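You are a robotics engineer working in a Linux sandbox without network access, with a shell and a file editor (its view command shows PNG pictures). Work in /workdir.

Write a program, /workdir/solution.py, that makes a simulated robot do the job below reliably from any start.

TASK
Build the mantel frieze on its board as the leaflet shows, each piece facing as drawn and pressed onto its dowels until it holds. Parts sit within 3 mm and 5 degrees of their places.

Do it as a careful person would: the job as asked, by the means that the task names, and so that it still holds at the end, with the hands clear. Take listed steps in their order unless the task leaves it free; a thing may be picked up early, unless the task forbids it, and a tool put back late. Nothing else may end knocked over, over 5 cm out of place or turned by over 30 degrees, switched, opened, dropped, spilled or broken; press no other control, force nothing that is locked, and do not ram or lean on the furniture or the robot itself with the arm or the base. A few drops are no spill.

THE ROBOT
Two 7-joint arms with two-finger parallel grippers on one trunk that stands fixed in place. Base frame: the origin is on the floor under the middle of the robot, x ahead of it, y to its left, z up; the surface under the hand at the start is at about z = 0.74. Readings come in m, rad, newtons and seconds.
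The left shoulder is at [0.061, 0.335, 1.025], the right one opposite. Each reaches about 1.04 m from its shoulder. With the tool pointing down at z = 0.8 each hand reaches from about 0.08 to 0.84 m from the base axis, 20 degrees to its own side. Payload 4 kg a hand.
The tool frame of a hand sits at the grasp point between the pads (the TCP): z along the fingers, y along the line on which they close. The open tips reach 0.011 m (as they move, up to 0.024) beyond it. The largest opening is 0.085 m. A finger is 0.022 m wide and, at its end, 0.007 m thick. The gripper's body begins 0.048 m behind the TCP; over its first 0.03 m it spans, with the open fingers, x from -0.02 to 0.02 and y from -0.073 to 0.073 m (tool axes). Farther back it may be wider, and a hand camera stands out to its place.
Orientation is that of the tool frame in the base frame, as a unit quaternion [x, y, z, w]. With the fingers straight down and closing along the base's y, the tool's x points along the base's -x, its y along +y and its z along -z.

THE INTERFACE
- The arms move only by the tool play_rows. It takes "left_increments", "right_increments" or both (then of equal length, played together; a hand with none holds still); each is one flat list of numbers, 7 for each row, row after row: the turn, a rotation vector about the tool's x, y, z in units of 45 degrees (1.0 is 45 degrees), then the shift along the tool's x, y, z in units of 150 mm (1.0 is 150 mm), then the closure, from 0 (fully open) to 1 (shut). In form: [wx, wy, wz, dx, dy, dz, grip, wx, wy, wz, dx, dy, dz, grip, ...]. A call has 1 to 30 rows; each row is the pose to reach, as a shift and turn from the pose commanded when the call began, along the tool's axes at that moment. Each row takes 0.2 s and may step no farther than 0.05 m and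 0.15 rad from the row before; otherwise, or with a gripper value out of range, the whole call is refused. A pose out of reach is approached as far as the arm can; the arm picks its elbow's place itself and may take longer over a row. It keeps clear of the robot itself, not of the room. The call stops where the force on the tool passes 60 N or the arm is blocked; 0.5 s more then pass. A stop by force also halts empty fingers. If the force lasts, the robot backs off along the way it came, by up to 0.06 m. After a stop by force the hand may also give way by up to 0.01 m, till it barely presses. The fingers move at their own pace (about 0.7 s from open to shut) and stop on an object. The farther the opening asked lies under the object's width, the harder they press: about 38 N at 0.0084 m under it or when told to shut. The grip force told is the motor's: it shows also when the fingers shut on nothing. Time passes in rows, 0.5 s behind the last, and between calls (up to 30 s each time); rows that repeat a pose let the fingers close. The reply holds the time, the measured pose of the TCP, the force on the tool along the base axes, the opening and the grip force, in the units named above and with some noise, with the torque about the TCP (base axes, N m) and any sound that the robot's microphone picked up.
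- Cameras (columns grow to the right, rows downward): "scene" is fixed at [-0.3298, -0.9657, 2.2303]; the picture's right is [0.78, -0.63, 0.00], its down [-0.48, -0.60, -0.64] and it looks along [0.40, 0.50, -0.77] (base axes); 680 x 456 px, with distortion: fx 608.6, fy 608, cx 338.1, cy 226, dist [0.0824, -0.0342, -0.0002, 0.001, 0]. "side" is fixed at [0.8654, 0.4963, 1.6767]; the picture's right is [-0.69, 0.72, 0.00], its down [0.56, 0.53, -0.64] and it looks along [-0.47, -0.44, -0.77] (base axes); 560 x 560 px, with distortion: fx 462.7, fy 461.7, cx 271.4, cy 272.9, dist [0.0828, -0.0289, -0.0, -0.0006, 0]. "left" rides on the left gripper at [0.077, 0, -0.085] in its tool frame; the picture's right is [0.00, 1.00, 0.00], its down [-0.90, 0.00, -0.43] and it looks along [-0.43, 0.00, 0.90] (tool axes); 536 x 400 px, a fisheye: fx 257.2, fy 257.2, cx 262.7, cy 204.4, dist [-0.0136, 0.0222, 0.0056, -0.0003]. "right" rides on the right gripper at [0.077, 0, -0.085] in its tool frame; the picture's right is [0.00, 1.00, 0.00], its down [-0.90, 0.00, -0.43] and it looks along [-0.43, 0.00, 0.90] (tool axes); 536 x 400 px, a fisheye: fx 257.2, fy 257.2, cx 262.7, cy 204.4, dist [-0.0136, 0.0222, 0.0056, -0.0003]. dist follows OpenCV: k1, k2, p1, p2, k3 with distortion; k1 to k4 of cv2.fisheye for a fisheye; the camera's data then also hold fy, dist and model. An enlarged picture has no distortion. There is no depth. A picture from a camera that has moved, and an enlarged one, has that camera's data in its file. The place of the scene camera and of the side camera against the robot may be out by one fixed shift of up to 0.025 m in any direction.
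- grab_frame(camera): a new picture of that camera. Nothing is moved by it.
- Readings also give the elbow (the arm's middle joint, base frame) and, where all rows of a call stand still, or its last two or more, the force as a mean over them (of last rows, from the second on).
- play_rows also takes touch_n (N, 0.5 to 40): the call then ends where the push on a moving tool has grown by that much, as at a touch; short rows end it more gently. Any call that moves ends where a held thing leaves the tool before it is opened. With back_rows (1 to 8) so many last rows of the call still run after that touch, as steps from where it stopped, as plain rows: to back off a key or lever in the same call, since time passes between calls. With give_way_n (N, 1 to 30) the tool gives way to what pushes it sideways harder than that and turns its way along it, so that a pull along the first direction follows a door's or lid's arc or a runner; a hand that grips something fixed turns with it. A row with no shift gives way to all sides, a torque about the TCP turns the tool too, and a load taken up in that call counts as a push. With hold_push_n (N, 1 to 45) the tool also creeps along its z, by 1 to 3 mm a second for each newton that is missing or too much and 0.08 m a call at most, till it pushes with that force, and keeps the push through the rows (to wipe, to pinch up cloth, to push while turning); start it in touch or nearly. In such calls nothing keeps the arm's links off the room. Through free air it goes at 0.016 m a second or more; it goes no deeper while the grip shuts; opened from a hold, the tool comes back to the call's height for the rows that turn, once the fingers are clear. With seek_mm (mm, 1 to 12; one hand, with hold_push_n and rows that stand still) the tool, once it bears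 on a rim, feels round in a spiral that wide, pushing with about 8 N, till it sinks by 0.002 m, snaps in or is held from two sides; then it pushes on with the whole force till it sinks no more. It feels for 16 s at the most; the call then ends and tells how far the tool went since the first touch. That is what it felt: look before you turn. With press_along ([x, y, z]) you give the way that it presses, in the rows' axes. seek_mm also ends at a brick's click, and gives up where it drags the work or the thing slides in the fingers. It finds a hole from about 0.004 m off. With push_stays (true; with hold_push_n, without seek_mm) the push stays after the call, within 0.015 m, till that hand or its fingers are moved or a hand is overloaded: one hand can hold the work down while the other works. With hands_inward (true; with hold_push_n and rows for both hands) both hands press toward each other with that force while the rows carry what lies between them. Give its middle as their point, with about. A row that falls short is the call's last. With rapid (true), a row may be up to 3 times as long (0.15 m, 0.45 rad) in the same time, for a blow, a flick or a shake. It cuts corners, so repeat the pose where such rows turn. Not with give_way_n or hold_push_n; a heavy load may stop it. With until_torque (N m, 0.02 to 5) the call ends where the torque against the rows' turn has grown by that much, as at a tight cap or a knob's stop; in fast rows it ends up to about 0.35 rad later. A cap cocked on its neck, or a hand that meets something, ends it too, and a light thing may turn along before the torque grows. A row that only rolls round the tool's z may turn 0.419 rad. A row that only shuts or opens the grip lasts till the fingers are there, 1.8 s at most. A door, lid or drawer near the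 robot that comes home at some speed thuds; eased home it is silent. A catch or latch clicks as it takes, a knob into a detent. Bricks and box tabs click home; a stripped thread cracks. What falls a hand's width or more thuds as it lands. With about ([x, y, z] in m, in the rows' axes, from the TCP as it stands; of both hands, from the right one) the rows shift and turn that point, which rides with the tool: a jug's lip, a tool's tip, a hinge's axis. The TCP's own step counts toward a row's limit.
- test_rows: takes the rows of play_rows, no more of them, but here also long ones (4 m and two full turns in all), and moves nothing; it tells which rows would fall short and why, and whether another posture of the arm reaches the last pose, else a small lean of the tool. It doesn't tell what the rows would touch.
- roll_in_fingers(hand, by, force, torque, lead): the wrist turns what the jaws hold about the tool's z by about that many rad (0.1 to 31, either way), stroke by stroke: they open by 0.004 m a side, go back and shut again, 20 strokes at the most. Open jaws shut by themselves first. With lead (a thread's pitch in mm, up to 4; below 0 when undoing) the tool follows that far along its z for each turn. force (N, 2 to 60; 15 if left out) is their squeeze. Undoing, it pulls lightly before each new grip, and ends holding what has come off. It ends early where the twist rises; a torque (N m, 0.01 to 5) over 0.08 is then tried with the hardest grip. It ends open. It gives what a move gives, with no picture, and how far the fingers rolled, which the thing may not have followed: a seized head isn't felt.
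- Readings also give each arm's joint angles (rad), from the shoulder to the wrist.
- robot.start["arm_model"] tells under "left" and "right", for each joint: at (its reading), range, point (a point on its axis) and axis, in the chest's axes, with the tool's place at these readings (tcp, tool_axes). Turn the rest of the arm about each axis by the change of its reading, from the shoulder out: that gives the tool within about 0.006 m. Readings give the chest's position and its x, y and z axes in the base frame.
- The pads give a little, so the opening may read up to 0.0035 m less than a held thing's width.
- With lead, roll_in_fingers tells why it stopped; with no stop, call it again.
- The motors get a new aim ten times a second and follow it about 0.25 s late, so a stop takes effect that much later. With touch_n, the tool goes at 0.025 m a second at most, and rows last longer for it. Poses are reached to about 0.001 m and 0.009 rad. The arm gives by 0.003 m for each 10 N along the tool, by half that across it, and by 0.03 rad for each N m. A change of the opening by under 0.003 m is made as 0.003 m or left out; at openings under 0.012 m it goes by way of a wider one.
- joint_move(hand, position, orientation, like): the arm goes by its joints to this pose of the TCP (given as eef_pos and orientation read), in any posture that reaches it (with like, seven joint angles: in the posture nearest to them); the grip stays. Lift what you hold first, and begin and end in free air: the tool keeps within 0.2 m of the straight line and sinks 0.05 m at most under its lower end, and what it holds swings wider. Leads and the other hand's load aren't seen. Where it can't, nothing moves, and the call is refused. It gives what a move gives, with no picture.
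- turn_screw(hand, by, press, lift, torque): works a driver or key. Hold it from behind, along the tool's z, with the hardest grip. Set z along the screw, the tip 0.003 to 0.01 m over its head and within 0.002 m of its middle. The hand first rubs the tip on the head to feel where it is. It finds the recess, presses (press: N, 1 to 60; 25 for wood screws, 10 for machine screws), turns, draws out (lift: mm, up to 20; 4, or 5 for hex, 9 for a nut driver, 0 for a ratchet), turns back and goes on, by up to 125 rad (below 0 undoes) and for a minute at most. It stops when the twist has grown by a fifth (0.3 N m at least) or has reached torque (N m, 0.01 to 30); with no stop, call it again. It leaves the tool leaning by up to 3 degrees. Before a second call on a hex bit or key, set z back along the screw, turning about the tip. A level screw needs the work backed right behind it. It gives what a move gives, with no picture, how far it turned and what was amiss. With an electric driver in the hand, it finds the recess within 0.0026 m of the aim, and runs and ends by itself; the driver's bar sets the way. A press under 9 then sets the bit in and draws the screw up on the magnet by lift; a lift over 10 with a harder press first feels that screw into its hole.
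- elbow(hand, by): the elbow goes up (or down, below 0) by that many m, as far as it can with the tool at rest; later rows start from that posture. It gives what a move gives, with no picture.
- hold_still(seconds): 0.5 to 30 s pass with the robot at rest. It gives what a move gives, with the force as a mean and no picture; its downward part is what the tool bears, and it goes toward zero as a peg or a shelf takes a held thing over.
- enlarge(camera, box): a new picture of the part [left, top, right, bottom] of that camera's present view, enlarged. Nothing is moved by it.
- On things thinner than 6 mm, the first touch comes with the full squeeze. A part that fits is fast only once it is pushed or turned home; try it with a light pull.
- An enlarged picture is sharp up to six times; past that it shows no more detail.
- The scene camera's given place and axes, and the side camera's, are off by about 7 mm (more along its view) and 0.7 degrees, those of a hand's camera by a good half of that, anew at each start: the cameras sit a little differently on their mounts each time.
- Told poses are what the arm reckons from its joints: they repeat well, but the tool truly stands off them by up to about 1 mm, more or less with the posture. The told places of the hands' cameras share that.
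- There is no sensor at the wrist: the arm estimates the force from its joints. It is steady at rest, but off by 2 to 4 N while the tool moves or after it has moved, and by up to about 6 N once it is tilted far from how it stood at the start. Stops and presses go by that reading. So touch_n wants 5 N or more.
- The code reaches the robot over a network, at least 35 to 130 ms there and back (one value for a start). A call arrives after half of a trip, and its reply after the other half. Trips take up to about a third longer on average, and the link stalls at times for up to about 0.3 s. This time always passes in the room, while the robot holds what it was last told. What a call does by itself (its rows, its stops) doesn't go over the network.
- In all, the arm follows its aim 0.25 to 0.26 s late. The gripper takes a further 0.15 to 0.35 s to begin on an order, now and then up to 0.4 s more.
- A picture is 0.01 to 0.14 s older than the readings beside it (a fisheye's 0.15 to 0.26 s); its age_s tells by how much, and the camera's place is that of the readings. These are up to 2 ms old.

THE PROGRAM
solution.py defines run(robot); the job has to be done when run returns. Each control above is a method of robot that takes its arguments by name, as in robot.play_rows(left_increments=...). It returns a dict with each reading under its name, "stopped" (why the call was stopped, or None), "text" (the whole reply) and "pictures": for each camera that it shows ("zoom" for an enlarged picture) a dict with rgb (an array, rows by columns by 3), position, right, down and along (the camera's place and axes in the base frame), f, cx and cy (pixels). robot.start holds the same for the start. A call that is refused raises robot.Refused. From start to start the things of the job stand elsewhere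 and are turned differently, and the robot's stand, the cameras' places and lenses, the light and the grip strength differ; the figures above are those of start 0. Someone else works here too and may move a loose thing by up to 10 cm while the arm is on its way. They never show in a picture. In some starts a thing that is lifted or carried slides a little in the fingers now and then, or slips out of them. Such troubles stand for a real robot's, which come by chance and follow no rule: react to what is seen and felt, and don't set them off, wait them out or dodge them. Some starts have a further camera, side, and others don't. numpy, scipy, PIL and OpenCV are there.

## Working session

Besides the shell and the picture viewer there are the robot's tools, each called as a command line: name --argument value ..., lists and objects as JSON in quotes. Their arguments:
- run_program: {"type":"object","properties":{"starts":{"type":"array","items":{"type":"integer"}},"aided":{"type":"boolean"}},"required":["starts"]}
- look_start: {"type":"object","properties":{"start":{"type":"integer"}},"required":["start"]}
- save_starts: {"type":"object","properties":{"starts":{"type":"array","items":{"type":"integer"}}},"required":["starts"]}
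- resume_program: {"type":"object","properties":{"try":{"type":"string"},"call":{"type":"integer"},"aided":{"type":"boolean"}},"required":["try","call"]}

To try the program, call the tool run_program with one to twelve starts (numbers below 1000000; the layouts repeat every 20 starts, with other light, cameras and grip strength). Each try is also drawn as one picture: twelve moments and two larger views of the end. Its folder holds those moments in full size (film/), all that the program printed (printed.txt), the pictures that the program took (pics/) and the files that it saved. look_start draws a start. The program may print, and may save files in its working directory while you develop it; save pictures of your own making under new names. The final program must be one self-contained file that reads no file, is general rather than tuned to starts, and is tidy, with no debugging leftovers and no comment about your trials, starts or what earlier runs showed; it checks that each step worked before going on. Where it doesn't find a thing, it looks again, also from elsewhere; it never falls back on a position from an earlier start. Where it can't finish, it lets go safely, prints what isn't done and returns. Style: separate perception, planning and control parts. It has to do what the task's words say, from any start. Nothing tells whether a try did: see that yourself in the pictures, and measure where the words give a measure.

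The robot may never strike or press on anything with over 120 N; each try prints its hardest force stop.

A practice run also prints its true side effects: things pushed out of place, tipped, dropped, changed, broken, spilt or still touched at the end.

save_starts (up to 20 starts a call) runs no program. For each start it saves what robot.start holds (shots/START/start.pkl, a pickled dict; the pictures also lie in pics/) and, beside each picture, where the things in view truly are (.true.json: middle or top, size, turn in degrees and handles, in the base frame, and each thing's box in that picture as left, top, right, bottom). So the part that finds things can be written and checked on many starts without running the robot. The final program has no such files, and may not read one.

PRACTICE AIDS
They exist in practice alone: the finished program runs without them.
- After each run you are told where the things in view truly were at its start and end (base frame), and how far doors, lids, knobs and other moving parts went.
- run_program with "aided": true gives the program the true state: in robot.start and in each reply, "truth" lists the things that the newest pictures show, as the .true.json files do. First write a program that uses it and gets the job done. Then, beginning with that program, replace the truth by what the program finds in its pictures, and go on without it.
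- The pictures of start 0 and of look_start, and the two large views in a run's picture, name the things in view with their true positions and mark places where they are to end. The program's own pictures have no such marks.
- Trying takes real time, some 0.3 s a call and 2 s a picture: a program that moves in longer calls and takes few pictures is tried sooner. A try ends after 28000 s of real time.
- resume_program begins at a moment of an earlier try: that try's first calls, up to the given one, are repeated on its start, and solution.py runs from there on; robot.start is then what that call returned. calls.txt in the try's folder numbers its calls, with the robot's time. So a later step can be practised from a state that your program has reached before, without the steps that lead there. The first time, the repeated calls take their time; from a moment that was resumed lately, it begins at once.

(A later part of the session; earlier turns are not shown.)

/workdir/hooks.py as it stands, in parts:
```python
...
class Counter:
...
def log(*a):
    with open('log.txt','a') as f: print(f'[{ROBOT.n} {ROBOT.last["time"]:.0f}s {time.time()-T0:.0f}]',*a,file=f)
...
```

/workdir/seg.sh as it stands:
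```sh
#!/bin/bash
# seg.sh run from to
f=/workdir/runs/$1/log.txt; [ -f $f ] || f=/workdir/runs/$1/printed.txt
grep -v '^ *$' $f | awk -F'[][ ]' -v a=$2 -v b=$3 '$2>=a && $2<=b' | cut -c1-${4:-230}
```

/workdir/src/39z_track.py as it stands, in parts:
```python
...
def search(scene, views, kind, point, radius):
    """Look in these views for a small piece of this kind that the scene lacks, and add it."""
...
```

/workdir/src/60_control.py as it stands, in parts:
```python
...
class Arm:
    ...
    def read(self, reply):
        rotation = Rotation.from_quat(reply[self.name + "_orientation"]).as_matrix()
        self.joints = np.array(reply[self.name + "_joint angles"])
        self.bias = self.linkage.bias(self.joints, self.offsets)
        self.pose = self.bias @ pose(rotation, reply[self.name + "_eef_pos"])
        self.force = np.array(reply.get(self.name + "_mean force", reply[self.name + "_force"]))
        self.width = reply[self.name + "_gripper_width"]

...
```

run_program --starts '[174,138,139,142,175,176]'

```text
start 174: the program ran to its end; ended at 1677 s after 853 calls; force stops 0; side effects: none; picture: runs/058_start174/film.png
truly, at the start (base frame, m): grooved block middle [0.438, 0.384, 0.748], turned 138.0 degrees; grooved block middle [0.559, 0.31, 0.748], turned 55.0 degrees; grooved block middle [0.659, 0.352, 0.748], turned 177.0 degrees; grooved block middle [0.823, 0.256, 0.748], turned 116.0 degrees; round rosette middle [0.376, 0.502, 0.747], turned -74.0 degrees; round rosette middle [0.467, 0.257, 0.747], turned 161.0 degrees; round rosette middle [0.495, 0.491, 0.747], turned 42.0 degrees; dark flat band middle [0.366, 0.008, 0.751], turned -92.0 degrees; toothed strip middle [0.516, -0.332, 0.748], turned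 -13.0 degrees; toothed strip middle [0.541, -0.394, 0.748], turned -89.0 degrees; toothed strip middle [0.614, -0.291, 0.748], turned 104.0 degrees; toothed strip middle [0.655, -0.459, 0.748], turned -162.0 degrees; rounded moulding middle [0.407, -0.008, 0.753], turned -90.0 degrees; tall block middle [0.366, -0.409, 0.747], turned 21.0 degrees; tall block middle [0.826, -0.277, 0.747], turned -10.0 degrees; tall block middle [0.702, -0.322, 0.747], turned -78.0 degrees
truly, at the end (base frame, m): grooved block middle [0.602, -0.18, 0.767], turned -90.0 degrees; grooved block middle [0.602, -0.06, 0.767], turned -90.0 degrees; grooved block middle [0.602, 0.18, 0.767], turned -90.0 degrees; grooved block middle [0.602, 0.06, 0.767], turned -90.0 degrees; round rosette middle [0.602, 0.0, 0.765], turned -104.0 degrees; round rosette middle [0.602, -0.12, 0.765], turned 135.0 degrees; round rosette middle [0.602, 0.12, 0.765], turned 15.0 degrees; dark flat band middle [0.559, 0.0, 0.769], turned -90.0 degrees; toothed strip middle [0.54, -0.18, 0.766], turned -90.0 degrees; toothed strip middle [0.54, -0.06, 0.766], turned -90.0 degrees; toothed strip middle [0.54, 0.06, 0.766], turned -90.0 degrees; toothed strip middle [0.54, 0.18, 0.766], turned -90.0 degrees; rounded moulding middle [0.646, 0.0, 0.771], turned -90.0 degrees; tall block middle [0.661, 0.18, 0.775], turned 90.0 degrees; tall block middle [0.661, 0.06, 0.775], turned 90.0 degrees; tall block middle [0.661, -0.18, 0.775], turned 90.0 degrees
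942s END 18 hold; ['offsets', '4324041', (267, 'rosette is not where it was'), (302, 'redo -0'), (425, 'redo -0'), (439, 'toothed strip slipped out'), (685, 'drag'), 'OK'] slides [807] stuck [299, 422, 428, 613]

start 138: the program ran to its end; ended at 1442 s after 758 calls; force stops 0; side effects: none; picture: runs/058_start138/film.png
truly, at the start (base frame, m): grooved block middle [0.637, 0.295, 0.748], turned 64.0 degrees; grooved block middle [0.429, 0.251, 0.748], turned 165.0 degrees; grooved block middle [0.655, 0.466, 0.748], turned -84.0 degrees; grooved block middle [0.434, 0.436, 0.748], turned 121.0 degrees; round rosette middle [0.751, 0.243, 0.747], turned -145.0 degrees; round rosette middle [0.393, 0.349, 0.747], turned -119.0 degrees; round rosette middle [0.578, 0.386, 0.747], turned 16.0 degrees; dark flat band middle [0.379, -0.034, 0.751], turned -90.0 degrees; toothed strip middle [0.457, -0.38, 0.748], turned 8.0 degrees; toothed strip middle [0.772, -0.338, 0.748], turned -1.0 degrees; toothed strip middle [0.537, -0.355, 0.748], turned 1.0 degrees; toothed strip middle [0.681, -0.322, 0.748], turned 82.0 degrees; rounded moulding middle [0.416, -0.05, 0.753], turned -90.0 degrees; tall block middle [0.377, -0.308, 0.747], turned 82.0 degrees; tall block middle [0.56, -0.464, 0.747], turned -28.0 degrees; tall block middle [0.466, -0.542, 0.747], turned -64.0 degrees
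truly, at the end (base frame, m): grooved block middle [0.602, -0.23, 0.767], turned -90.0 degrees; grooved block middle [0.602, 0.13, 0.767], turned -90.0 degrees; grooved block middle [0.602, -0.11, 0.767], turned -90.0 degrees; grooved block middle [0.602, 0.01, 0.767], turned -90.0 degrees; round rosette middle [0.602, -0.17, 0.765], turned -164.0 degrees; round rosette middle [0.602, 0.07, 0.765], turned -117.0 degrees; round rosette middle [0.602, -0.05, 0.765], turned -14.0 degrees; dark flat band middle [0.559, -0.05, 0.769], turned -90.0 degrees; toothed strip middle [0.54, -0.23, 0.766], turned -90.0 degrees; toothed strip middle [0.54, 0.01, 0.766], turned -90.0 degrees; toothed strip middle [0.54, -0.11, 0.766], turned -90.0 degrees; toothed strip middle [0.54, 0.13, 0.766], turned -90.0 degrees; rounded moulding middle [0.645, -0.05, 0.771], turned -90.0 degrees; tall block middle [0.661, -0.11, 0.775], turned -90.0 degrees; tall block middle [0.661, 0.01, 0.775], turned -90.0 degrees; tall block middle [0.661, 0.13, 0.775], turned -90.0 degrees
898s END 18 hold; ['4324041', (331, 'redo -0'), (589, 'tall block slipped out'), (601, 'tall block is not where it was'), 'OK'] slides [] stuck [328, 363, 639]

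start 139: the program ran to its end; ended at 1619 s after 901 calls; force stops 0; side effects: none; picture: runs/058_start139/film.png
truly, at the start (base frame, m): grooved block middle [0.331, 0.515, 0.748], turned -38.0 degrees; grooved block middle [0.416, 0.393, 0.748], turned 171.0 degrees; grooved block middle [0.624, 0.59, 0.748], turned 12.0 degrees; grooved block middle [0.584, 0.423, 0.748], turned 90.0 degrees; round rosette middle [0.306, 0.389, 0.747], turned 109.0 degrees; round rosette middle [0.462, 0.604, 0.747], turned 1.0 degrees; round rosette middle [0.732, 0.389, 0.747], turned 85.0 degrees; dark flat band middle [0.304, 0.11, 0.751], turned -90.0 degrees; toothed strip middle [0.505, -0.407, 0.748], turned 42.0 degrees; toothed strip middle [0.38, -0.211, 0.748], turned -70.0 degrees; toothed strip middle [0.615, -0.323, 0.748], turned -157.0 degrees; toothed strip middle [0.419, -0.345, 0.748], turned 47.0 degrees; rounded moulding middle [0.366, 0.1, 0.753], turned -90.0 degrees; tall block middle [0.31, -0.18, 0.747], turned -101.0 degrees; tall block middle [0.494, -0.21, 0.747], turned 179.0 degrees; tall block middle [0.692, -0.409, 0.747], turned 88.0 degrees
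truly, at the end (base frame, m): grooved block middle [0.552, -0.08, 0.767], turned -90.0 degrees; grooved block middle [0.552, 0.28, 0.767], turned -90.0 degrees; grooved block middle [0.552, 0.16, 0.767], turned -90.0 degrees; grooved block middle [0.552, 0.04, 0.767], turned -90.0 degrees; round rosette middle [0.552, 0.1, 0.765], turned 47.0 degrees; round rosette middle [0.552, -0.02, 0.765], turned -57.0 degrees; round rosette middle [0.552, 0.22, 0.765], turned 39.0 degrees; dark flat band middle [0.509, 0.1, 0.769], turned -90.0 degrees; toothed strip middle [0.49, -0.08, 0.766], turned -90.0 degrees; toothed strip middle [0.49, 0.28, 0.766], turned -90.0 degrees; toothed strip middle [0.49, 0.16, 0.766], turned -90.0 degrees; toothed strip middle [0.49, 0.04, 0.766], turned -90.0 degrees; rounded moulding middle [0.596, 0.1, 0.771], turned -90.0 degrees; tall block middle [0.611, 0.04, 0.775], turned -90.0 degrees; tall block middle [0.611, -0.08, 0.775], turned 90.0 degrees; tall block middle [0.611, 0.16, 0.775], turned -90.0 degrees
983s END 18 hold; ['offsets', '4314141', (96, 'grooved block slipped out'), (376, 'redo 1'), (386, 'redo 0'), (396, 'redo 0'), (408, 'redo 0'), (408, 'dark band does not go onto its dowels'), (516, 'redo -0'), 'OK'] slides [152] stuck [261, 403, 513, 538, 561, 608, 765]

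start 142: the program ran to its end; ended at 1590 s after 818 calls; force stops 0; side effects: none; picture: runs/058_start142/film.png
truly, at the start (base frame, m): grooved block middle [0.692, 0.363, 0.748], turned -139.0 degrees; grooved block middle [0.546, 0.347, 0.748], turned -10.0 degrees; grooved block middle [0.453, 0.288, 0.748], turned -7.0 degrees; grooved block middle [0.642, 0.472, 0.748], turned 165.0 degrees; round rosette middle [0.373, 0.219, 0.747], turned 49.0 degrees; round rosette middle [0.391, 0.413, 0.747], turned 83.0 degrees; round rosette middle [0.634, 0.225, 0.747], turned 132.0 degrees; dark flat band middle [0.323, -0.085, 0.751], turned -91.0 degrees; toothed strip middle [0.625, -0.543, 0.748], turned -124.0 degrees; toothed strip middle [0.356, -0.415, 0.748], turned 88.0 degrees; toothed strip middle [0.314, -0.432, 0.748], turned 88.0 degrees; toothed strip middle [0.741, -0.343, 0.748], turned 142.0 degrees; rounded moulding middle [0.366, -0.05, 0.753], turned -90.0 degrees; tall block middle [0.497, -0.477, 0.747], turned 38.0 degrees; tall block middle [0.424, -0.366, 0.747], turned 152.0 degrees; tall block middle [0.394, -0.493, 0.747], turned 76.0 degrees
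truly, at the end (base frame, m): grooved block middle [0.551, 0.13, 0.767], turned -90.0 degrees; grooved block middle [0.551, 0.01, 0.767], turned -90.0 degrees; grooved block middle [0.551, -0.11, 0.767], turned -90.0 degrees; grooved block middle [0.551, -0.23, 0.767], turned -90.0 degrees; round rosette middle [0.551, 0.07, 0.765], turned 14.0 degrees; round rosette middle [0.551, -0.17, 0.765], turned 115.0 degrees; round rosette middle [0.551, -0.05, 0.765], turned 106.0 degrees; dark flat band middle [0.509, -0.05, 0.769], turned -90.0 degrees; toothed strip middle [0.49, -0.23, 0.766], turned -90.0 degrees; toothed strip middle [0.49, 0.01, 0.766], turned -90.0 degrees; toothed strip middle [0.49, -0.11, 0.766], turned -90.0 degrees; toothed strip middle [0.49, 0.13, 0.766], turned -90.0 degrees; rounded moulding middle [0.595, -0.05, 0.771], turned -90.0 degrees; tall block middle [0.611, -0.11, 0.775], turned 90.0 degrees; tall block middle [0.611, 0.01, 0.775], turned -90.0 degrees; tall block middle [0.611, 0.13, 0.775], turned 90.0 degrees
963s END 18 hold; ['4314141', (296, 'redo 0'), (306, 'redo 0'), (319, 'redo 0'), (332, 'redo 0'), (332, 'dark band does not go onto its dowels'), 'OK'] slides [430, 521, 678] stuck [218, 558, 654]

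start 175: the program ran to its end; ended at 1318 s after 700 calls; force stops 0; side effects: none; picture: runs/058_start175/film.png
truly, at the start (base frame, m): grooved block middle [0.427, 0.287, 0.748], turned -168.0 degrees; grooved block middle [0.513, 0.23, 0.748], turned -19.0 degrees; grooved block middle [0.761, 0.262, 0.748], turned 118.0 degrees; grooved block middle [0.659, 0.232, 0.748], turned -84.0 degrees; round rosette middle [0.563, 0.42, 0.747], turned 168.0 degrees; round rosette middle [0.674, 0.318, 0.747], turned -106.0 degrees; round rosette middle [0.529, 0.342, 0.747], turned -60.0 degrees; dark flat band middle [0.352, -0.076, 0.751], turned -88.0 degrees; toothed strip middle [0.484, -0.396, 0.748], turned 81.0 degrees; toothed strip middle [0.371, -0.43, 0.748], turned -178.0 degrees; toothed strip middle [0.467, -0.491, 0.748], turned 11.0 degrees; toothed strip middle [0.629, -0.338, 0.748], turned 28.0 degrees; rounded moulding middle [0.414, -0.082, 0.753], turned -92.0 degrees; tall block middle [0.702, -0.538, 0.747], turned -178.0 degrees; tall block middle [0.378, -0.372, 0.747], turned 62.0 degrees; tall block middle [0.734, 0.016, 0.757], turned 96.0 degrees
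truly, at the end (base frame, m): grooved block middle [0.602, 0.13, 0.767], turned -90.0 degrees; grooved block middle [0.602, 0.01, 0.767], turned -90.0 degrees; grooved block middle [0.602, -0.23, 0.767], turned -90.0 degrees; grooved block middle [0.602, -0.11, 0.767], turned -90.0 degrees; round rosette middle [0.602, 0.07, 0.765], turned 135.0 degrees; round rosette middle [0.602, -0.17, 0.765], turned -135.0 degrees; round rosette middle [0.602, -0.05, 0.765], turned -92.0 degrees; dark flat band middle [0.559, -0.05, 0.769], turned -90.0 degrees; toothed strip middle [0.54, 0.13, 0.766], turned -90.0 degrees; toothed strip middle [0.54, 0.01, 0.766], turned -90.0 degrees; toothed strip middle [0.54, -0.23, 0.766], turned -90.0 degrees; toothed strip middle [0.54, -0.11, 0.766], turned -90.0 degrees; rounded moulding middle [0.646, -0.05, 0.771], turned -90.0 degrees; tall block middle [0.661, 0.01, 0.775], turned -90.0 degrees; tall block middle [0.661, -0.11, 0.775], turned -90.0 degrees; tall block middle [0.661, 0.13, 0.775], turned 90.0 degrees
823s END 18 hold; ['4324041', (512, 'redo 0'), (537, 'tall block slipped out'), 'OK'] slides [63, 169, 256, 485] stuck [204, 370, 509, 516]

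start 176: the program ran to its end; ended at 1461 s after 773 calls; force stops 0; side effects: none; picture: runs/058_start176/film.png
truly, at the start (base frame, m): grooved block middle [0.535, 0.411, 0.748], turned -34.0 degrees; grooved block middle [0.811, 0.474, 0.748], turned 82.0 degrees; grooved block middle [0.574, 0.606, 0.748], turned 56.0 degrees; grooved block middle [0.701, 0.501, 0.748], turned 19.0 degrees; round rosette middle [0.364, 0.487, 0.747], turned 141.0 degrees; round rosette middle [0.53, 0.5, 0.747], turned -112.0 degrees; round rosette middle [0.463, 0.624, 0.747], turned -37.0 degrees; dark flat band middle [0.377, 0.108, 0.751], turned -92.0 degrees; toothed strip middle [0.47, -0.207, 0.748], turned 101.0 degrees; toothed strip middle [0.38, -0.193, 0.748], turned -148.0 degrees; toothed strip middle [0.566, -0.199, 0.748], turned 167.0 degrees; toothed strip middle [0.507, -0.281, 0.748], turned -50.0 degrees; rounded moulding middle [0.416, 0.1, 0.753], turned -90.0 degrees; tall block middle [0.388, -0.336, 0.747], turned -175.0 degrees; tall block middle [0.607, -0.346, 0.747], turned 158.0 degrees; tall block middle [0.746, -0.163, 0.747], turned 58.0 degrees
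truly, at the end (base frame, m): grooved block middle [0.602, 0.039, 0.767], turned -90.0 degrees; grooved block middle [0.602, 0.279, 0.767], turned -90.0 degrees; grooved block middle [0.602, -0.081, 0.767], turned -90.0 degrees; grooved block middle [0.602, 0.159, 0.767], turned -90.0 degrees; round rosette middle [0.602, 0.099, 0.765], turned 112.0 degrees; round rosette middle [0.602, 0.219, 0.765], turned -137.0 degrees; round rosette middle [0.602, -0.021, 0.765], turned -101.0 degrees; dark flat band middle [0.559, 0.099, 0.769], turned -90.0 degrees; toothed strip middle [0.54, 0.159, 0.766], turned -90.0 degrees; toothed strip middle [0.54, 0.279, 0.766], turned -91.0 degrees; toothed strip middle [0.54, 0.039, 0.766], turned -90.0 degrees; toothed strip middle [0.54, -0.081, 0.766], turned -90.0 degrees; rounded moulding middle [0.646, 0.099, 0.771], turned -90.0 degrees; tall block middle [0.661, 0.279, 0.775], turned 90.0 degrees; tall block middle [0.661, 0.039, 0.775], turned -90.0 degrees; tall block middle [0.661, 0.159, 0.775], turned -90.0 degrees
911s END 18 hold; ['4324041', (533, 'redo -0'), (702, 'redo 0'), (710, 'redo 0'), 'OK'] slides [561] stuck [390, 420, 530, 699, 707]
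```

```bash
cd /workdir && for s in 174 138 139 142 175 176; do grep -h "mount" runs/058_start$s/log.txt | cut -c1-220; done; ./seg.sh 058_start139 360 440 220
```

```text
[39 117s 51] mount -1.0 1.2 6.7 -0.2 0.1 0.0 board 610.0 -0.1 757.9 0.0 -0.2 -0.0 rms 0.50 [17, 16, 16, 23, 21] [0. 0. 0. 0. 0. 0. 0.]
[53 158s 85] mount 0.5 -2.2 -1.3 -0.2 0.6 -0.4 board 609.3 1.8 759.0 -0.0 -0.0 0.0 rms 0.36 [17, 17, 16, 23, 21] [ 0.   -0.39  0.45  0.19 -0.17 -0.36 -0.04]
[39 119s 59] mount -3.2 -0.7 -6.1 0.1 0.0 -0.8 board 608.7 -50.3 758.0 0.2 0.0 -0.0 rms 0.70 [17, 17, 16, 23, 22] [0. 0. 0. 0. 0. 0. 0.]
[53 156s 79] mount 1.9 -1.1 2.6 0.1 0.3 0.3 board 609.4 -50.4 757.8 -0.1 -0.1 0.0 rms 0.36 [17, 17, 16, 23, 21] [0. 0. 0. 0. 0. 0. 0.]
[40 116s 56] mount -3.2 3.0 8.1 -0.2 0.0 0.2 board 559.2 99.5 757.1 -0.0 -0.0 -0.0 rms 0.65 [17, 16, 16, 23, 20] [0. 0. 0. 0. 0. 0. 0.]
[53 157s 94] mount -0.9 4.2 10.7 0.0 -0.1 0.1 board 558.8 99.2 757.9 -0.0 -0.0 -0.1 rms 0.46 [16, 16, 16, 18, 20] [ 0.    0.1  -0.15 -0.09  0.18  0.13  0.  ]
[39 116s 53] mount -3.0 3.1 -3.1 0.2 0.2 0.2 board 559.2 -50.3 757.7 0.0 -0.1 0.0 rms 0.42 [17, 16, 16, 18, 21] [0. 0. 0. 0. 0. 0. 0.]
[53 152s 77] mount 2.9 3.9 6.9 -0.2 -0.1 0.0 board 559.0 -50.0 758.1 -0.1 -0.0 0.0 rms 0.49 [17, 16, 16, 21, 20] [0. 0. 0. 0. 0. 0. 0.]
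[39 115s 54] mount 1.5 0.8 -10.1 -0.1 0.0 0.3 board 608.5 -49.8 757.6 0.0 -0.0 0.0 rms 0.55 [17, 17, 16, 25, 20] [0. 0. 0. 0. 0. 0. 0.]
[53 151s 80] mount -2.2 0.5 -6.8 -0.4 0.0 -0.3 board 609.1 -50.1 757.2 -0.1 -0.0 -0.1 rms 0.43 [17, 16, 16, 23, 20] [0. 0. 0. 0. 0. 0. 0.]
[40 118s 55] mount -0.2 3.2 1.0 -0.1 -0.0 0.1 board 609.3 99.7 758.1 0.0 -0.0 -0.1 rms 0.42 [17, 16, 16, 22, 20] [0. 0. 0. 0. 0. 0. 0.]
[53 151s 73] mount 2.9 1.7 0.4 -0.1 0.3 0.1 board 609.2 100.2 757.9 -0.1 0.0 0.1 rms 0.41 [17, 16, 16, 20, 21] [0. 0. 0. 0. 0. 0. 0.]
[363 715s 403]   held 0.71 slide 0.3 -0.0 -0.6 0.0 0.2 -0.0 | at -2.5 0.5 11.1 -0.2 0.2 0.2 |  B 0.4 -0.5 0.2 -0.0 -0.0 -0.0 B 0.5 0.0 0.2 0.0 -0.1 -0.1
[366 716s 406]   held 0.72 slide 0.1 -0.2 -0.7 -0.0 -0.5 0.1 | at -0.8 -0.5 11.9 -0.1 -0.1 0.1 |  B 0.4 -0.5 0.0 -0.1 -0.0 -0.1 B 0.5 -0.1 0.2 -0.0 -0.0 -0.0
[369 718s 409]   held 0.72 slide -0.2 -0.1 -0.9 -0.0 -0.3 0.2 | at 0.2 -0.5 11.2 -0.4 -0.1 -0.1 |  B 0.4 -0.3 -0.1 -0.0 -0.0 -0.1 B 0.3 -0.1 0.2 -0.0 -0.0 -0.0
[371 721s 410]   slide   793.4:-0,-1,6
[373 721s 412]   held 0.75 slide 0.0 -0.1 -0.4 -0.1 -0.6 0.2 | at -0.3 -0.4 3.5 -0.8 0.2 -0.2 |  B 0.7 -0.5 0.1 -0.0 -0.0 -0.1 B 0.4 -0.1 0.3 0.0 -0.0 0.0
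[376 723s 415]   held 0.73 slide -0.1 0.0 -0.1 0.0 0.2 0.1 | at -0.0 -0.1 9.0 -0.4 -0.0 -0.1 |  B 0.5 -0.8 0.5 -0.0 -0.0 -0.1 B 0.4 -0.1 0.2 0.0 -0.0 -0.0
[376 723s 416]   board rise 0.5
[379 725s 419]   held 0.72 slide 0.2 0.0 0.5 0.1 -0.0 -0.0 | at -0.1 -0.2 10.4 -0.3 -0.0 -0.1 |  B 0.6 -0.6 -0.1 -0.0 -0.0 -0.1 B 0.4 -0.1 0.2 -0.0 -0.0 0.0
[381 728s 420]   slide   793.2:1,1,5
[383 728s 422]   held 0.75 slide 0.0 -0.0 -0.5 0.1 -0.7 0.0 | at -0.3 -0.5 3.5 -0.8 0.1 -0.2 |  B 0.4 -0.5 0.1 -0.0 -0.0 -0.0 B 0.4 0.1 0.2 0.0 -0.0 0.0
[386 730s 425]   held 0.73 slide 0.3 -0.0 -0.3 -0.0 -0.3 0.1 | at -0.5 -0.4 9.4 -0.6 0.2 -0.2 |  B 0.5 -0.5 0.1 -0.1 -0.0 -0.1 B 0.5 0.1 0.2 0.0 -0.0 -0.0
[386 730s 425]   board rise 0.2
[389 732s 428]   held 0.72 slide -0.0 -0.0 0.3 -0.0 -0.1 0.0 | at -0.1 -0.4 9.9 -0.1 0.1 -0.2 |  B 0.6 -0.4 -0.2 -0.1 -0.0 -0.1 B 0.4 0.1 0.2 -0.0 -0.0 -0.0
[391 735s 429]   slide   793.0:-2,-3,6
[393 735s 431]   held 0.76 slide -0.1 0.1 0.6 0.1 -0.4 0.1 | at -0.1 -0.5 2.9 -0.7 -0.0 -0.1 |  B 0.7 0.1 -0.1 -0.0 -0.0 -0.1 B 0.7 0.5 0.3 0.0 -0.0 0.0
[396 737s 438]   held 0.74 slide 0.3 -0.1 -0.7 -0.1 -0.2 0.2 | at -0.8 -0.3 8.5 -0.3 -0.2 0.1 |  B 0.9 0.2 0.0 -0.0 -0.0 -0.1 B 0.7 0.6 0.2 0.0 -0.0 -0.0
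[396 737s 438]   board rise 0.1
[399 739s 441]   held 0.72 slide -0.1 0.0 0.4 0.1 0.2 0.1 | at 0.2 0.2 11.2 0.1 0.2 -0.1 |  B 0.8 0.1 0.1 -0.0 -0.0 -0.1 B 0.8 0.5 0.2 -0.0 -0.0 -0.0
[400 741s 442]    ! stopped in row 3 (right hand): touch None
[403 746s 445]   slide STUCK  798.8:-2,-1,1 798.7:-4,-3,9 798.6:-4,-3,9
[405 746s 447]   held 0.75 slide 0.1 0.1 0.3 0.0 -0.5 0.0 | at -0.1 -0.1 8.3 -0.6 -0.1 0.0 |  B 0.8 0.1 0.0 -0.0 -0.0 -0.0 B 0.8 0.6 0.2 0.0 -0.0 -0.0
[408 748s 450]   held 0.74 slide 0.2 -0.0 -0.2 0.0 -0.0 0.1 | at 0.2 -0.9 11.4 -0.4 -0.1 -0.1 |  B 0.8 0.2 0.0 -0.1 -0.0 -0.1 B 0.8 0.6 0.2 -0.0 -0.0 -0.0
[408 748s 451]   board rise 0.1
[408 748s 451] SETBACK the dark band does not go onto its dowels [0.0, 14.0]
[413 762s 458]    ! stopped in row 9 (right hand): touch None
[413 762s 458]   release 
[418 769s 464] refresh [0, 0, 1, 4, 1, 4, 1] dark0(0.692,-0.259,-120) 0.70
[418 769s 464] == checkpoint dark band
[420 774s 468] refresh [0, 0, 1, 4, 1, 4, 1] dark0(0.692,-0.259,-120) 0.77
[423 784s 472] profile dark0(0.692,-0.259,-120) 0.77 share 1.00
[423 784s 472] holes 420 True dark0(0.692,-0.259,-120) 0.77 was dark0(0.692,-0.259,-120) 0.77
[423 784s 472] MOVE dark band right w14 tilt 0/0 to [0.51  0.1   0.758] slot q [ 0.478  0.806 -0.634]
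[427 795s 476] track True 0.70 0.7 1.9 0.3 -0.0 0.0 -0.0
[431 801s 478]   picked w14.0 [0.5 0.3 0.2]
[436 810s 486]   held 0.68 slide 1.3 0.4 0.7 0.0 -0.5 -0.1 | at -1.4 -0.8 30.2 0.5 -0.2 0.1 |  B -0.0 0.6 0.1 -0.0 0.0 -0.0 B 1.0 0.2 -0.2 -0.0 0.0 -0.1
[440 814s 489]   held 0.74 slide 0.0 -0.0 -0.2 -0.1 -0.2 0.1 | at -2.8 0.4 11.1 0.5 -0.1 -0.3 |  B 0.0 0.7 0.1 0.0 -0.0 0.0 B 0.8 0.5 0.1 -0.0 -0.1 -0.1
```

```bash
cd /workdir && ./seg.sh 058_start142 275 380 220; sed -n 280,390p src/70_job.py
```

```text
[277 575s 346]   picked w13.9 [ 2.4 -0.7  0.2]
[282 585s 354]   held 0.69 slide -2.7 0.1 0.2 -0.0 0.1 0.1 | at -2.2 2.2 30.8 -0.1 -0.2 -0.2 |  B 0.4 -0.5 -0.1 0.0 0.0 -0.0 B 0.5 -0.5 -0.1 0.0 -0.0 0.1
[286 589s 358]   held 0.68 slide 0.9 -0.0 -1.8 0.0 -0.1 -0.1 | at -2.1 -0.7 12.6 0.0 -0.2 -0.2 |  B 0.5 -0.4 0.1 0.1 -0.0 0.0 B 0.3 -0.7 0.1 -0.1 -0.1 0.0
[289 592s 361]   held 0.72 slide -0.2 0.1 1.2 -0.1 0.2 -0.0 | at -0.1 -0.1 9.2 -0.2 -0.1 -0.1 |  B 0.6 -0.7 -0.1 0.0 -0.0 0.0 B 0.3 -0.6 0.1 -0.1 -0.0 0.0
[291 595s 363]   slide   794.1:1,-1,6
[293 595s 365]   held 0.75 slide -0.3 0.2 -1.6 0.0 -0.9 -0.3 | at -0.2 0.6 3.3 0.8 0.2 0.2 |  B 0.5 -0.5 -0.0 0.0 -0.0 0.0 B 0.3 -0.7 0.1 -0.1 -0.0 -0.0
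[296 597s 368]   held 0.73 slide 0.1 -0.0 0.2 -0.0 0.0 -0.0 | at -0.6 0.9 8.6 0.8 0.3 0.1 |  B 0.4 -0.3 -0.1 0.0 -0.0 0.1 B 0.3 -0.6 0.1 -0.1 -0.0 -0.0
[296 597s 369]   board rise 0.1
[299 599s 372]   held 0.72 slide -0.0 -0.1 0.5 -0.1 0.2 0.1 | at 0.3 0.2 9.9 -0.1 0.0 0.1 |  B 0.5 -0.3 -0.1 0.1 -0.0 0.0 B 0.4 -0.6 0.1 -0.1 -0.0 -0.0
[301 602s 374]   slide   794.1:-0,2,6
[303 602s 376]   held 0.74 slide 0.0 0.1 -0.8 -0.0 -0.7 -0.0 | at -0.1 0.7 3.4 0.8 -0.1 0.2 |  B 0.5 -0.5 0.1 0.0 -0.0 0.0 B 0.3 -0.6 0.1 -0.1 -0.0 -0.0
[306 604s 379]   held 0.72 slide 0.2 -0.1 0.8 -0.1 0.4 0.1 | at 0.3 -0.1 8.3 0.3 -0.0 0.1 |  B 0.5 -0.4 -0.1 0.0 -0.0 0.0 B 0.3 -0.7 0.1 -0.1 -0.0 -0.0
[306 604s 379]   board rise 0.0
[309 607s 382]   held 0.73 slide 0.1 -0.1 1.2 -0.0 0.3 0.1 | at 0.4 -0.8 9.4 -0.5 0.1 0.0 |  B 0.6 -0.5 -0.1 0.1 -0.0 0.0 B 0.3 -0.6 0.1 -0.1 -0.0 -0.0
[312 609s 385]   held 0.74 slide -0.0 -0.0 0.2 0.0 0.1 0.0 | at 0.1 -0.1 10.5 -0.1 0.0 0.0 |  B 0.7 -0.5 0.0 0.1 -0.0 -0.0 B 0.3 -0.7 0.1 -0.1 -0.0 -0.0
[314 612s 387]   slide   794.1:-0,1,5
[316 612s 389]   held 0.75 slide -0.1 0.2 -1.7 0.1 -0.8 -0.2 | at -0.4 0.7 2.9 0.6 -0.1 0.1 |  B 0.4 -0.5 0.0 0.0 -0.0 0.0 B 0.3 -0.7 0.2 -0.1 -0.0 -0.0
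[319 614s 392]   held 0.74 slide 0.2 -0.0 0.3 -0.1 -0.0 0.0 | at -0.5 0.6 7.9 0.6 -0.0 0.1 |  B 0.4 -0.4 -0.1 0.0 -0.0 0.0 B 0.1 -0.5 0.1 -0.1 -0.0 -0.1
[319 614s 392]   board rise 0.1
[322 617s 395]   held 0.73 slide 0.2 -0.1 1.0 -0.0 0.5 0.1 | at -0.3 -0.5 10.1 -0.2 -0.2 -0.2 |  B 0.4 -0.5 0.1 0.0 -0.0 -0.0 B 0.1 -0.5 0.1 -0.1 -0.0 -0.0
[325 619s 398]   held 0.74 slide -0.4 -0.1 0.6 -0.1 -0.0 0.1 | at 0.4 0.4 9.9 -0.2 -0.1 -0.1 |  B 0.2 -0.4 -0.0 0.1 -0.0 -0.0 B 0.1 -0.5 0.1 -0.1 -0.0 -0.0
[327 622s 400]   slide   794.1:-2,-0,5
[329 622s 402]   held 0.75 slide 0.1 0.3 -1.8 0.1 -0.8 -0.2 | at -0.2 0.5 2.9 0.7 0.1 0.1 |  B 0.4 -0.3 -0.0 0.0 -0.0 0.0 B 0.1 -0.5 0.2 -0.1 -0.0 -0.1
[332 624s 405]   held 0.74 slide 0.0 -0.0 0.2 -0.1 0.1 -0.1 | at -0.2 0.4 8.5 0.6 0.2 0.1 |  B 0.5 -0.2 0.0 0.0 -0.0 0.0 B 0.1 -0.5 0.2 -0.1 -0.0 -0.1
[332 624s 405]   board rise 0.1
[332 624s 405] SETBACK the dark band does not go onto its dowels [13.9, 0.0]
[337 639s 413]    ! stopped in row 9 (left hand): touch None
[337 639s 413]   release 
[342 647s 419] refresh [0, 0, 1, 4, 1, 4, 1] dark0(0.481,0.310,60) 0.42
[342 647s 419] == checkpoint dark band
[344 652s 425] refresh [0, 0, 1, 4, 1, 4, 1] dark0(0.481,0.311,60) 0.69
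[349 671s 433] profile dark0(0.481,0.311,60) 0.69 share 1.00
[349 671s 433] holes 344 True dark0(0.481,0.311,60) 0.69 was dark0(0.481,0.311,60) 0.69
[349 671s 433] MOVE dark band left w14 tilt 0/0 to [ 0.509 -0.05   0.758] slot q [-1.072  0.846  0.588]
[352 679s 437] track True 0.75 -0.8 1.9 0.4 0.0 -0.0 0.0
[356 686s 439]   picked w13.9 [-0.1 -0.7 -0.7]
[361 696s 448]   held 0.71 slide 2.0 0.1 0.1 0.0 0.0 0.1 | at -3.3 2.2 30.0 -0.0 -0.3 -0.1 |  B 0.5 -0.3 0.1 -0.0 -0.0 0.0 B 0.6 -0.3 -0.2 0.1 -0.1 0.1
[365 701s 452]   held 0.75 slide -0.6 0.1 -0.5 -0.0 -0.2 -0.1 | at -2.0 -0.4 11.2 -0.1 -0.2 -0.0 |  B 0.5 -0.2 -0.0 -0.1 -0.0 0.0 B 0.2 -0.5 0.3 -0.1 -0.1 -0.0
[368 703s 454]   held 0.76 slide 0.2 -0.0 0.5 -0.0 -0.0 0.1 | at 0.2 0.2 10.4 -0.1 -0.2 -0.1 |  B 0.4 -0.5 -0.1 -0.1 -0.0 -0.0 B 0.2 -0.4 0.3 -0.0 -0.0 -0.1
[370 706s 456]   slide   794.1:-0,0,4
[372 706s 458]   held 0.76 slide 0.1 0.0 -0.2 -0.1 0.0 -0.1 | at 0.2 -0.1 1.4 0.1 0.1 0.0 |  B 0.6 -0.4 0.0 -0.0 -0.0 0.0 B 0.1 -0.5 0.3 -0.1 -0.0 -0.1
[372 706s 458]   release 
    PRESS_FORCE = 42.0

    def __init__(self, body, scene, planner, scout):
        self.body, self.scene, self.planner, self.scout = body, scene, planner, scout

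    def over(self, tool):
        """The pose that the fingers come down from: above, and square to the line they close on."""
        return shift(*self.HOVER * unit(EZ - tool[2, 1] * tool[:3, 1])) @ tool

    def approach(self, arm, tool, width):
        self.scout.make_ready(arm)
        arm.opening = min(width + FINGER_SLACK, MAX_OPENING)
        self.scout.go(arm, self.over(tool))

    def grasp(self, arm, piece, tool, width):
        self.body.glide(arm, tool, step=0.005, touch_n=9)
        if np.linalg.norm(arm.pose[:3, 3] - tool[:3, 3]) > 3 * MM:
            self.planner.failures.append((arm, tool))
            raise Setback(f"the fingers met something on their way to the {piece.kind.name}")
        self.body.set_fingers(arm, 0.0)
        if not -3.5 * MM < arm.width - width < 2 * MM:
            self.planner.failures.append((arm, tool))
            raise Setback(f"the fingers did not close on the {piece.kind.name} as they should")
        arm.load, arm.hold, arm.load_width = piece, inverse(piece.pose) @ tool, width

    def check_load(self, arm):
        arm.load.pose = arm.pose @ inverse(arm.hold)
        if arm.width < arm.load_width - 4.5 * MM:
            raise Setback(f"the {arm.load.kind.name} slipped in the fingers")

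    def reach_for(self, move):
        """Bring the open fingers just over the piece, by a last look at it; returns the pose to grip in."""
        arm, piece = move.arm, move.piece
        grip = inverse(piece.pose) @ move.start @ move.hold
        self.approach(arm, piece.pose @ grip, move.width)
        if not track(self.scene, self.body.look_ahead(arm, self.CLOSE), piece):
            raise Setback(f"the {piece.kind.name} is not where it was")
        piece.pose = piece.pose @ grip @ inverse(move.hold)
        self.body.glide(arm, self.over(piece.pose @ move.hold), rest=0)
        return piece.pose @ move.hold

    def pick(self, move):
        arm, piece = move.arm, move.piece
        self.grasp(arm, piece, self.reach_for(move), move.width)
        piece.askew = False
        self.body.glide(arm, shift(z=self.HOVER) @ arm.aim, step=0.012, rest=0)
        self.check_load(arm)

    def ease_off(self, arm):
        """Take back the part of a downward move that only loaded the arm."""
        overtravel = arm.pose[2, 3] - arm.aim[2, 3]
        if overtravel > 1.5 * MM:
            self.body.glide(arm, shift(z=overtravel - 0.5 * MM) @ arm.aim, rest=0)

    def release(self, arm):
        """Open the fingers a little, and draw them up off the piece."""
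        arm.load = None
        self.body.set_fingers(arm, arm.width + FINGER_SLACK)
        self.body.glide(arm, self.over(arm.aim), step=0.012, rest=0)

    def sight_load(self, arm, at_board, observer=None, thorough=False):
        """Measure the load's pose, and the board's beside it; returns the arm's own view."""
        scene, piece = self.scene, arm.load
        self.check_load(arm)
        views = [self.body.look_ahead(arm, self.CLOSE)]
        tool = views[0].tool
        if at_board:
            scene.set_board(board_in_view(scene, views[0], arm.board, piece.middle))
        if observer:
            end = piece.middle + piece.pose[:3, 1] * 0.19 * np.sign(piece.pose[1, 1] * observer.side)
            view = self.body.look(observer, end + box_corners((-0.06, -0.06, -0.05), (0.06, 0.06, 0.03)))
            views.append(tied_to_board(scene, view, observer.board, end))
        fit = locate_held(scene, views, piece, tool, thorough)
        if fit.support < FOUND and not thorough:
            fit = locate_held(scene, views, piece, tool, True)
        if fit.support < FOUND:
            raise Setback(f"the {piece.kind.name} does not lie in the fingers as it should")
        piece.pose, arm.hold = fit.pose, inverse(fit.pose) @ tool
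        return views[0]

    def carry(self, arm, goal):
        self.scout.go(arm, goal @ arm.hold)
        self.check_load(arm)

    def shift_load(self, arm, goal, **options):
        """A short move that takes the load from its measured pose to the goal."""
        self.body.glide(arm, goal @ inverse(arm.load.pose) @ arm.aim, step=0.008, **options)
        self.check_load(arm)

    def set_down(self, arm, goal):
        piece = arm.load
        self.carry(arm, shift(z=self.HOVER) @ goal)
        self.sight_load(arm, False, thorough=True)
        self.shift_load(arm, shift(z=self.HOVER) @ goal, rest=0)
        self.shift_load(arm, shift(z=-1 * MM) @ goal, touch_n=8)
        if piece.middle[2] - apply(goal, piece.kind.middle)[2] > 5 * MM:
            self.scene.blocked.append((goal, piece.kind.boxes))
            self.scene.is_stale = True
            raise Setback(f"something is in the way under the {piece.kind.name}")
        piece.pose = shift(*(piece.middle - apply(goal, piece.kind.middle))[:2]) @ goal
        self.release(arm)

    def pass_on(self, move):
        """Carry the load to where the other hand takes it, and draw back."""
        giver, taker, piece = move.arm, move.onward.arm, move.piece
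        self.carry(giver, move.goal)
        self.sight_load(giver, False, thorough=True)
        tool = piece.pose @ move.onward.hold
        self.scout.make_ready(taker)
        taker.opening = min(move.onward.width + FINGER_SLACK, MAX_OPENING)
        self.scout.go(taker, tool @ STAND_OFF)
```

```bash
cd /workdir && grep -h "SETBACK" runs/04[4-9]*/log.txt runs/05[1-4]*/log.txt runs/05[78]*/log.txt | sed 's/^\[[^]]*\] //; s/\[.*//' | sort | uniq -c | sort -rn | head -40; grep -l "does not go onto" runs/04[4-9]*/log.txt runs/05[1-4]*/log.txt runs/05[78]*/log.txt; grep -n "BAND\b" src/20_parts.py | head; grep -n "DOWEL_HEIGHT" src/20_parts.py | head -3
```

```text
     54 SETBACK the fingers did not close on the cornice as they should 
     36 SETBACK the tall block slipped out of the fingers 
     30 SETBACK the board's dowels did not show 
     25 SETBACK the grooved block slipped out of the fingers 
     17 SETBACK the grooved block is not where it was 
     16 SETBACK the cornice met something on its way down to the dowels 
     11 SETBACK the toothed strip slipped out of the fingers 
      9 SETBACK the toothed strip is not where it was 
      9 SETBACK the dark band has slid too far in the fingers 
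      8 SETBACK the cornice slipped out of the fingers 
      6 SETBACK the dark band slipped out of the fingers 
      5 SETBACK the rosette slipped out of the fingers 
      5 SETBACK the rosette is not where it was 
      5 SETBACK the dark band does not go onto its dowels 
      4 SETBACK the tall block is not where it was 
      4 SETBACK the rosette has slid too far in the fingers 
      4 SETBACK the fingers did not close on the rosette as they should 
      2 SETBACK the rounded moulding slipped out of the fingers 
      2 SETBACK the right hand did not get to its pose 
      2 SETBACK the fingers did not close on the grooved block as they should 
      2 SETBACK the dark band is not where it was 
      1 SETBACK the toothed strip slipped in the fingers 
      1 SETBACK the toothed strip has slid too far in the fingers 
      1 SETBACK the toothed strip does not go onto its dowels 
      1 SETBACK the tall block has slid too far in the fingers 
      1 SETBACK the tall block does not lie in the fingers as it should 
      1 SETBACK the tall block does not go onto its dowels 
      1 SETBACK the rosette does not lie in the fingers as it should 
      1 SETBACK the rosette does not go onto its dowels 
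      1 SETBACK the left hand did not get to its pose 
      1 SETBACK the fingers did not close on the tall block as they should 
      1 SETBACK the fingers did not close on the dark band as they should 
      1 SETBACK the cornice slipped in the fingers 
      1 SETBACK the board was not found 
runs/045_start101/log.txt
runs/048_start107/log.txt
runs/053_start142/log.txt
runs/054_start156/log.txt
runs/057_start174/log.txt
runs/058_start139/log.txt
runs/058_start142/log.txt
139:BAND = Kind("dark band", strip_shape([(-7, 21), (-6, 22), (6, 22), (7, 21)]),
163:LEAFLET_ORDER = (GROOVED, ROSETTE, BAND, TOOTHED, MOULDING, TALL, CORNICE)
11:DOWEL_HEIGHT = 8.1
```

```bash
cd /workdir && cat > t85.py <<'E'
import re,glob,collections
rows=collections.defaultdict(list)
for f in sorted(glob.glob('runs/04[4-9]*/log.txt')+glob.glob('runs/05[1-4]*/log.txt')+glob.glob('runs/05[78]*/log.txt')):
    kind=None; n=0; L=open(f).read().split('\n'); seq=[]
    for i,l in enumerate(L):
        m=re.search(r'MOVE (.*?) (left|right) w',l)
        if m:
            if seq: rows[kind].append((f,seq))
            kind=m.group(1); seq=[]
        if '  slide ' in l and 'held' not in l:
            nxt=[x for x in L[i+1:i+4] if 'held' in x]
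            at=re.search(r'\| at (.*?) \|',nxt[0]).group(1) if nxt else ''
            seq.append(('S' if 'STUCK' in l else 'n',at))
    if seq: rows[kind].append((f,seq))
for k,v in rows.items():
    print(k,collections.Counter(len(s) for f,s in v))
for k in rows:
    for f,s in rows[k]:
        if len(s)>2: print(k,f[5:18],s)
E
python3 t85.py | cut -c1-260
```

```text
grooved block Counter({1: 396, 2: 7, 3: 1})
rosette Counter({1: 296, 2: 9, 4: 1})
dark band Counter({1: 99, 4: 5, 2: 2})
toothed strip Counter({1: 356, 2: 35, 3: 9, 4: 2})
rounded moulding Counter({1: 96, 2: 4})
tall block Counter({1: 359, 2: 40, 4: 1, 3: 1})
cornice Counter({1: 99, 2: 1})
grooved block 051_start125/ [('S', '-0.2 0.5 4.4 0.1 -0.0 0.3'), ('S', '-0.2 0.4 5.2 0.1 -0.0 -0.2'), ('n', '0.2 0.4 1.3 0.1 0.3 0.3')]
rosette 048_start107/ [('S', '0.6 0.2 7.5 0.5 -0.0 -0.3'), ('S', '0.6 0.6 7.4 0.5 -0.2 0.2'), ('S', '0.2 -0.3 7.9 0.4 -0.2 0.2'), ('S', '0.6 0.6 7.3 0.0 -0.2 0.2')]
dark band 053_start142/ [('n', '-0.3 0.3 2.8 0.5 -0.3 0.1'), ('n', '-0.1 0.6 2.7 0.6 -0.1 0.2'), ('n', '-0.2 0.4 3.4 0.8 -0.2 0.2'), ('n', '-0.0 0.2 2.6 0.5 -0.2 0.1')]
dark band 057_start174/ [('S', '0.6 0.1 7.6 0.1 -0.2 0.0'), ('S', '0.1 -0.3 7.9 -0.2 -0.2 0.0'), ('S', '0.2 0.3 7.7 0.1 -0.4 0.0'), ('S', '0.3 -0.3 7.4 0.4 -0.2 -0.0')]
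dark band 057_start174/ [('S', '0.3 -0.2 8.0 0.2 -0.1 -0.0'), ('S', '0.5 -0.0 8.2 0.4 0.0 0.0'), ('S', '0.1 0.0 8.1 0.3 -0.1 0.0'), ('S', '-0.4 -0.2 8.0 0.3 0.0 0.0')]
dark band 058_start139/ [('n', '-0.3 -0.4 3.5 -0.8 0.2 -0.2'), ('n', '-0.3 -0.5 3.5 -0.8 0.1 -0.2'), ('n', '-0.1 -0.5 2.9 -0.7 -0.0 -0.1'), ('S', '-0.1 -0.1 8.3 -0.6 -0.1 0.0')]
dark band 058_start142/ [('n', '-0.2 0.6 3.3 0.8 0.2 0.2'), ('n', '-0.1 0.7 3.4 0.8 -0.1 0.2'), ('n', '-0.4 0.7 2.9 0.6 -0.1 0.1'), ('n', '-0.2 0.5 2.9 0.7 0.1 0.1')]
toothed strip 045_start101/ [('S', '0.8 0.6 7.0 0.1 -1.8 -0.2'), ('S', '-0.1 -0.2 5.5 -0.0 0.3 -0.1'), ('n', '0.5 0.0 1.5 0.3 -1.2 -0.2')]
toothed strip 045_start101/ [('S', '-0.9 -0.1 4.7 -0.1 0.1 -0.2'), ('S', '-1.0 0.7 5.0 0.1 1.3 0.1'), ('S', '-0.7 2.0 6.1 0.5 -0.2 0.1'), ('S', '-1.1 0.6 5.2 -0.1 1.8 0.1')]
toothed strip 045_start96/l [('S', '-0.2 0.2 5.3 0.1 -0.6 -0.0'), ('S', '0.2 -0.0 6.4 0.2 -0.2 -0.1'), ('S', '0.5 -0.1 1.5 0.2 -1.8 0.1')]
toothed strip 052_start137/ [('S', '0.3 0.4 6.6 0.1 -1.6 0.0'), ('S', '0.3 0.3 6.4 0.1 -0.1 -0.1'), ('n', '0.2 0.1 1.1 0.1 -0.2 -0.1')]
toothed strip 053_start148/ [('S', '0.8 0.6 6.8 -0.0 -1.2 -0.0'), ('S', '0.1 -0.2 4.9 0.1 0.3 -0.4'), ('S', '0.4 0.3 6.4 0.0 0.4 -0.4'), ('S', '0.5 -0.2 1.5 0.1 -0.9 -0.5')]
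toothed strip 054_start155/ [('S', '0.3 0.3 6.5 0.1 0.1 -0.2'), ('S', '0.3 0.3 6.5 0.1 -0.2 -0.1'), ('n', '0.5 0.1 1.5 -0.3 -1.8 -0.3')]
toothed strip 054_start157/ [('S', '0.6 0.5 6.8 -0.1 -0.1 0.1'), ('S', '-0.1 0.0 6.1 -0.1 -0.3 0.2'), ('S', '0.3 0.2 2.0 -0.2 -1.9 0.3')]
toothed strip 054_start157/ [('S', '0.4 -0.2 6.5 -0.1 -1.0 0.2'), ('S', '0.6 -0.0 3.9 -0.2 -0.9 0.1'), ('n', '0.6 0.3 1.6 0.3 -0.6 -0.0')]
toothed strip 057_start167/ [('S', '-0.5 -0.2 5.0 0.3 3.1 -0.1'), ('S', '0.5 0.3 6.6 0.0 -0.3 -0.1'), ('n', '0.2 -0.1 1.3 0.2 -1.1 -0.0')]
toothed strip 057_start168/ [('S', '0.0 0.6 7.0 0.0 -0.3 0.1'), ('S', '0.6 0.1 7.0 -0.1 -0.1 -0.3'), ('S', '1.5 0.3 6.4 -0.1 0.1 0.1')]
toothed strip 057_start168/ [('S', '-0.5 0.7 7.3 -0.2 -0.5 0.1'), ('S', '0.5 0.7 7.5 -0.1 -0.3 -0.1'), ('n', '0.4 0.1 1.3 -0.2 -1.1 -0.2')]
tall block 054_start156/ [('S', '4.2 -0.0 6.7 0.1 0.5 0.1'), ('S', '2.3 0.3 7.9 0.1 1.0 -0.0'), ('S', '2.8 0.2 7.3 0.1 1.0 -0.0'), ('S', '2.2 0.4 7.8 -0.0 0.5 -0.0')]
tall block 058_start176/ [('S', '-0.2 0.2 5.7 0.0 -0.1 0.1'), ('S', '-0.3 0.2 5.7 -0.1 0.2 -0.2'), ('n', '-0.1 -0.1 1.1 -0.0 0.3 -0.1')]
```

```bash
cd /workdir && cat src/00_head.py; grep -n -A1 "^# =====" src/*.py | grep -v "=====" | grep "# " ; awk 'length>110 {print FILENAME": "FNR}' src/*.py; python3 -m pyflakes src/../solution.py 2>&1 | head; sed -n 1,12p src/32_board.py
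```

```text
"""Builds the mantel frieze on its board.

The hand cameras survey the table and are calibrated on the board's dowels.  Then, in the
leaflet's order, each piece is identified from close by, picked up (by way of a new grip or the
other hand if need be), sighted over its dowels, slid onto them and pressed until it snaps home.
After a setback the hands are emptied, the piece is looked for, and the work goes on.  A last
look checks every piece against its place.

Parts: geometry; the kit and the scene; perception; planning; control; the job.
"""

import itertools

import cv2
import numpy as np
from numpy.lib.stride_tricks import sliding_window_view
from scipy.optimize import least_squares
from scipy.spatial import ConvexHull
from scipy.spatial.transform import Rotation


src/10_geometry.py-2-# Geometry: poses are 4 x 4 matrices, lengths are in metres
src/20_parts.py-2-# The kit and the leaflet (sizes in mm).  The board's frame lies in the middle of its face,
src/25_scene.py-2-# The scene: what is believed to be where
src/30_fit.py-2-# Perception, part 1: pictures, and fitting a shape's edges to them
src/32_board.py-2-# Perception, part 2: the board by its dowels, and the cameras' true places on the hands
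src/36_survey.py-2-# Perception, part 3: the table, the board and the leaflet's stand, from high up
src/38_pieces.py-2-# Perception, part 4: loose pieces
src/39_fallen.py-2-# Perception, part 5: a piece that has fallen, and may lie on anything at any angle
src/39z_track.py-2-# Perception, part 6: keeping the scene up to date
src/40_reach.py-2-# Planning, part 1: what an arm can reach, and paths
src/45_plan.py-2-# Planning, part 2: grips, and the moves that bring a piece to its place
src/60_control.py-2-# Control, part 1: the arms, through the robot's calls
src/70_job.py-2-# Control, part 2: moving about, and looking
src/70_job.py-267-# Control, part 3: handling one piece
src/70_job.py-569-# The job
python3.13: No module named pyflakes
# ======================================================================================
# Perception, part 2: the board by its dowels, and the cameras' true places on the hands
# ======================================================================================

class DowelMatches:
    """Where the board's dowels show in one picture, found by matching a drawing of each."""

    GRID = 0.3          # mm a pixel, in a patch of the picture laid onto the board's face
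    SHADES = np.array([-0.6, 0.39, 0.17, -0.27])    # side, chamfer, top, shade round the foot

    def __init__(self, view, board, reach, blockers=()):
        self.view = view
```

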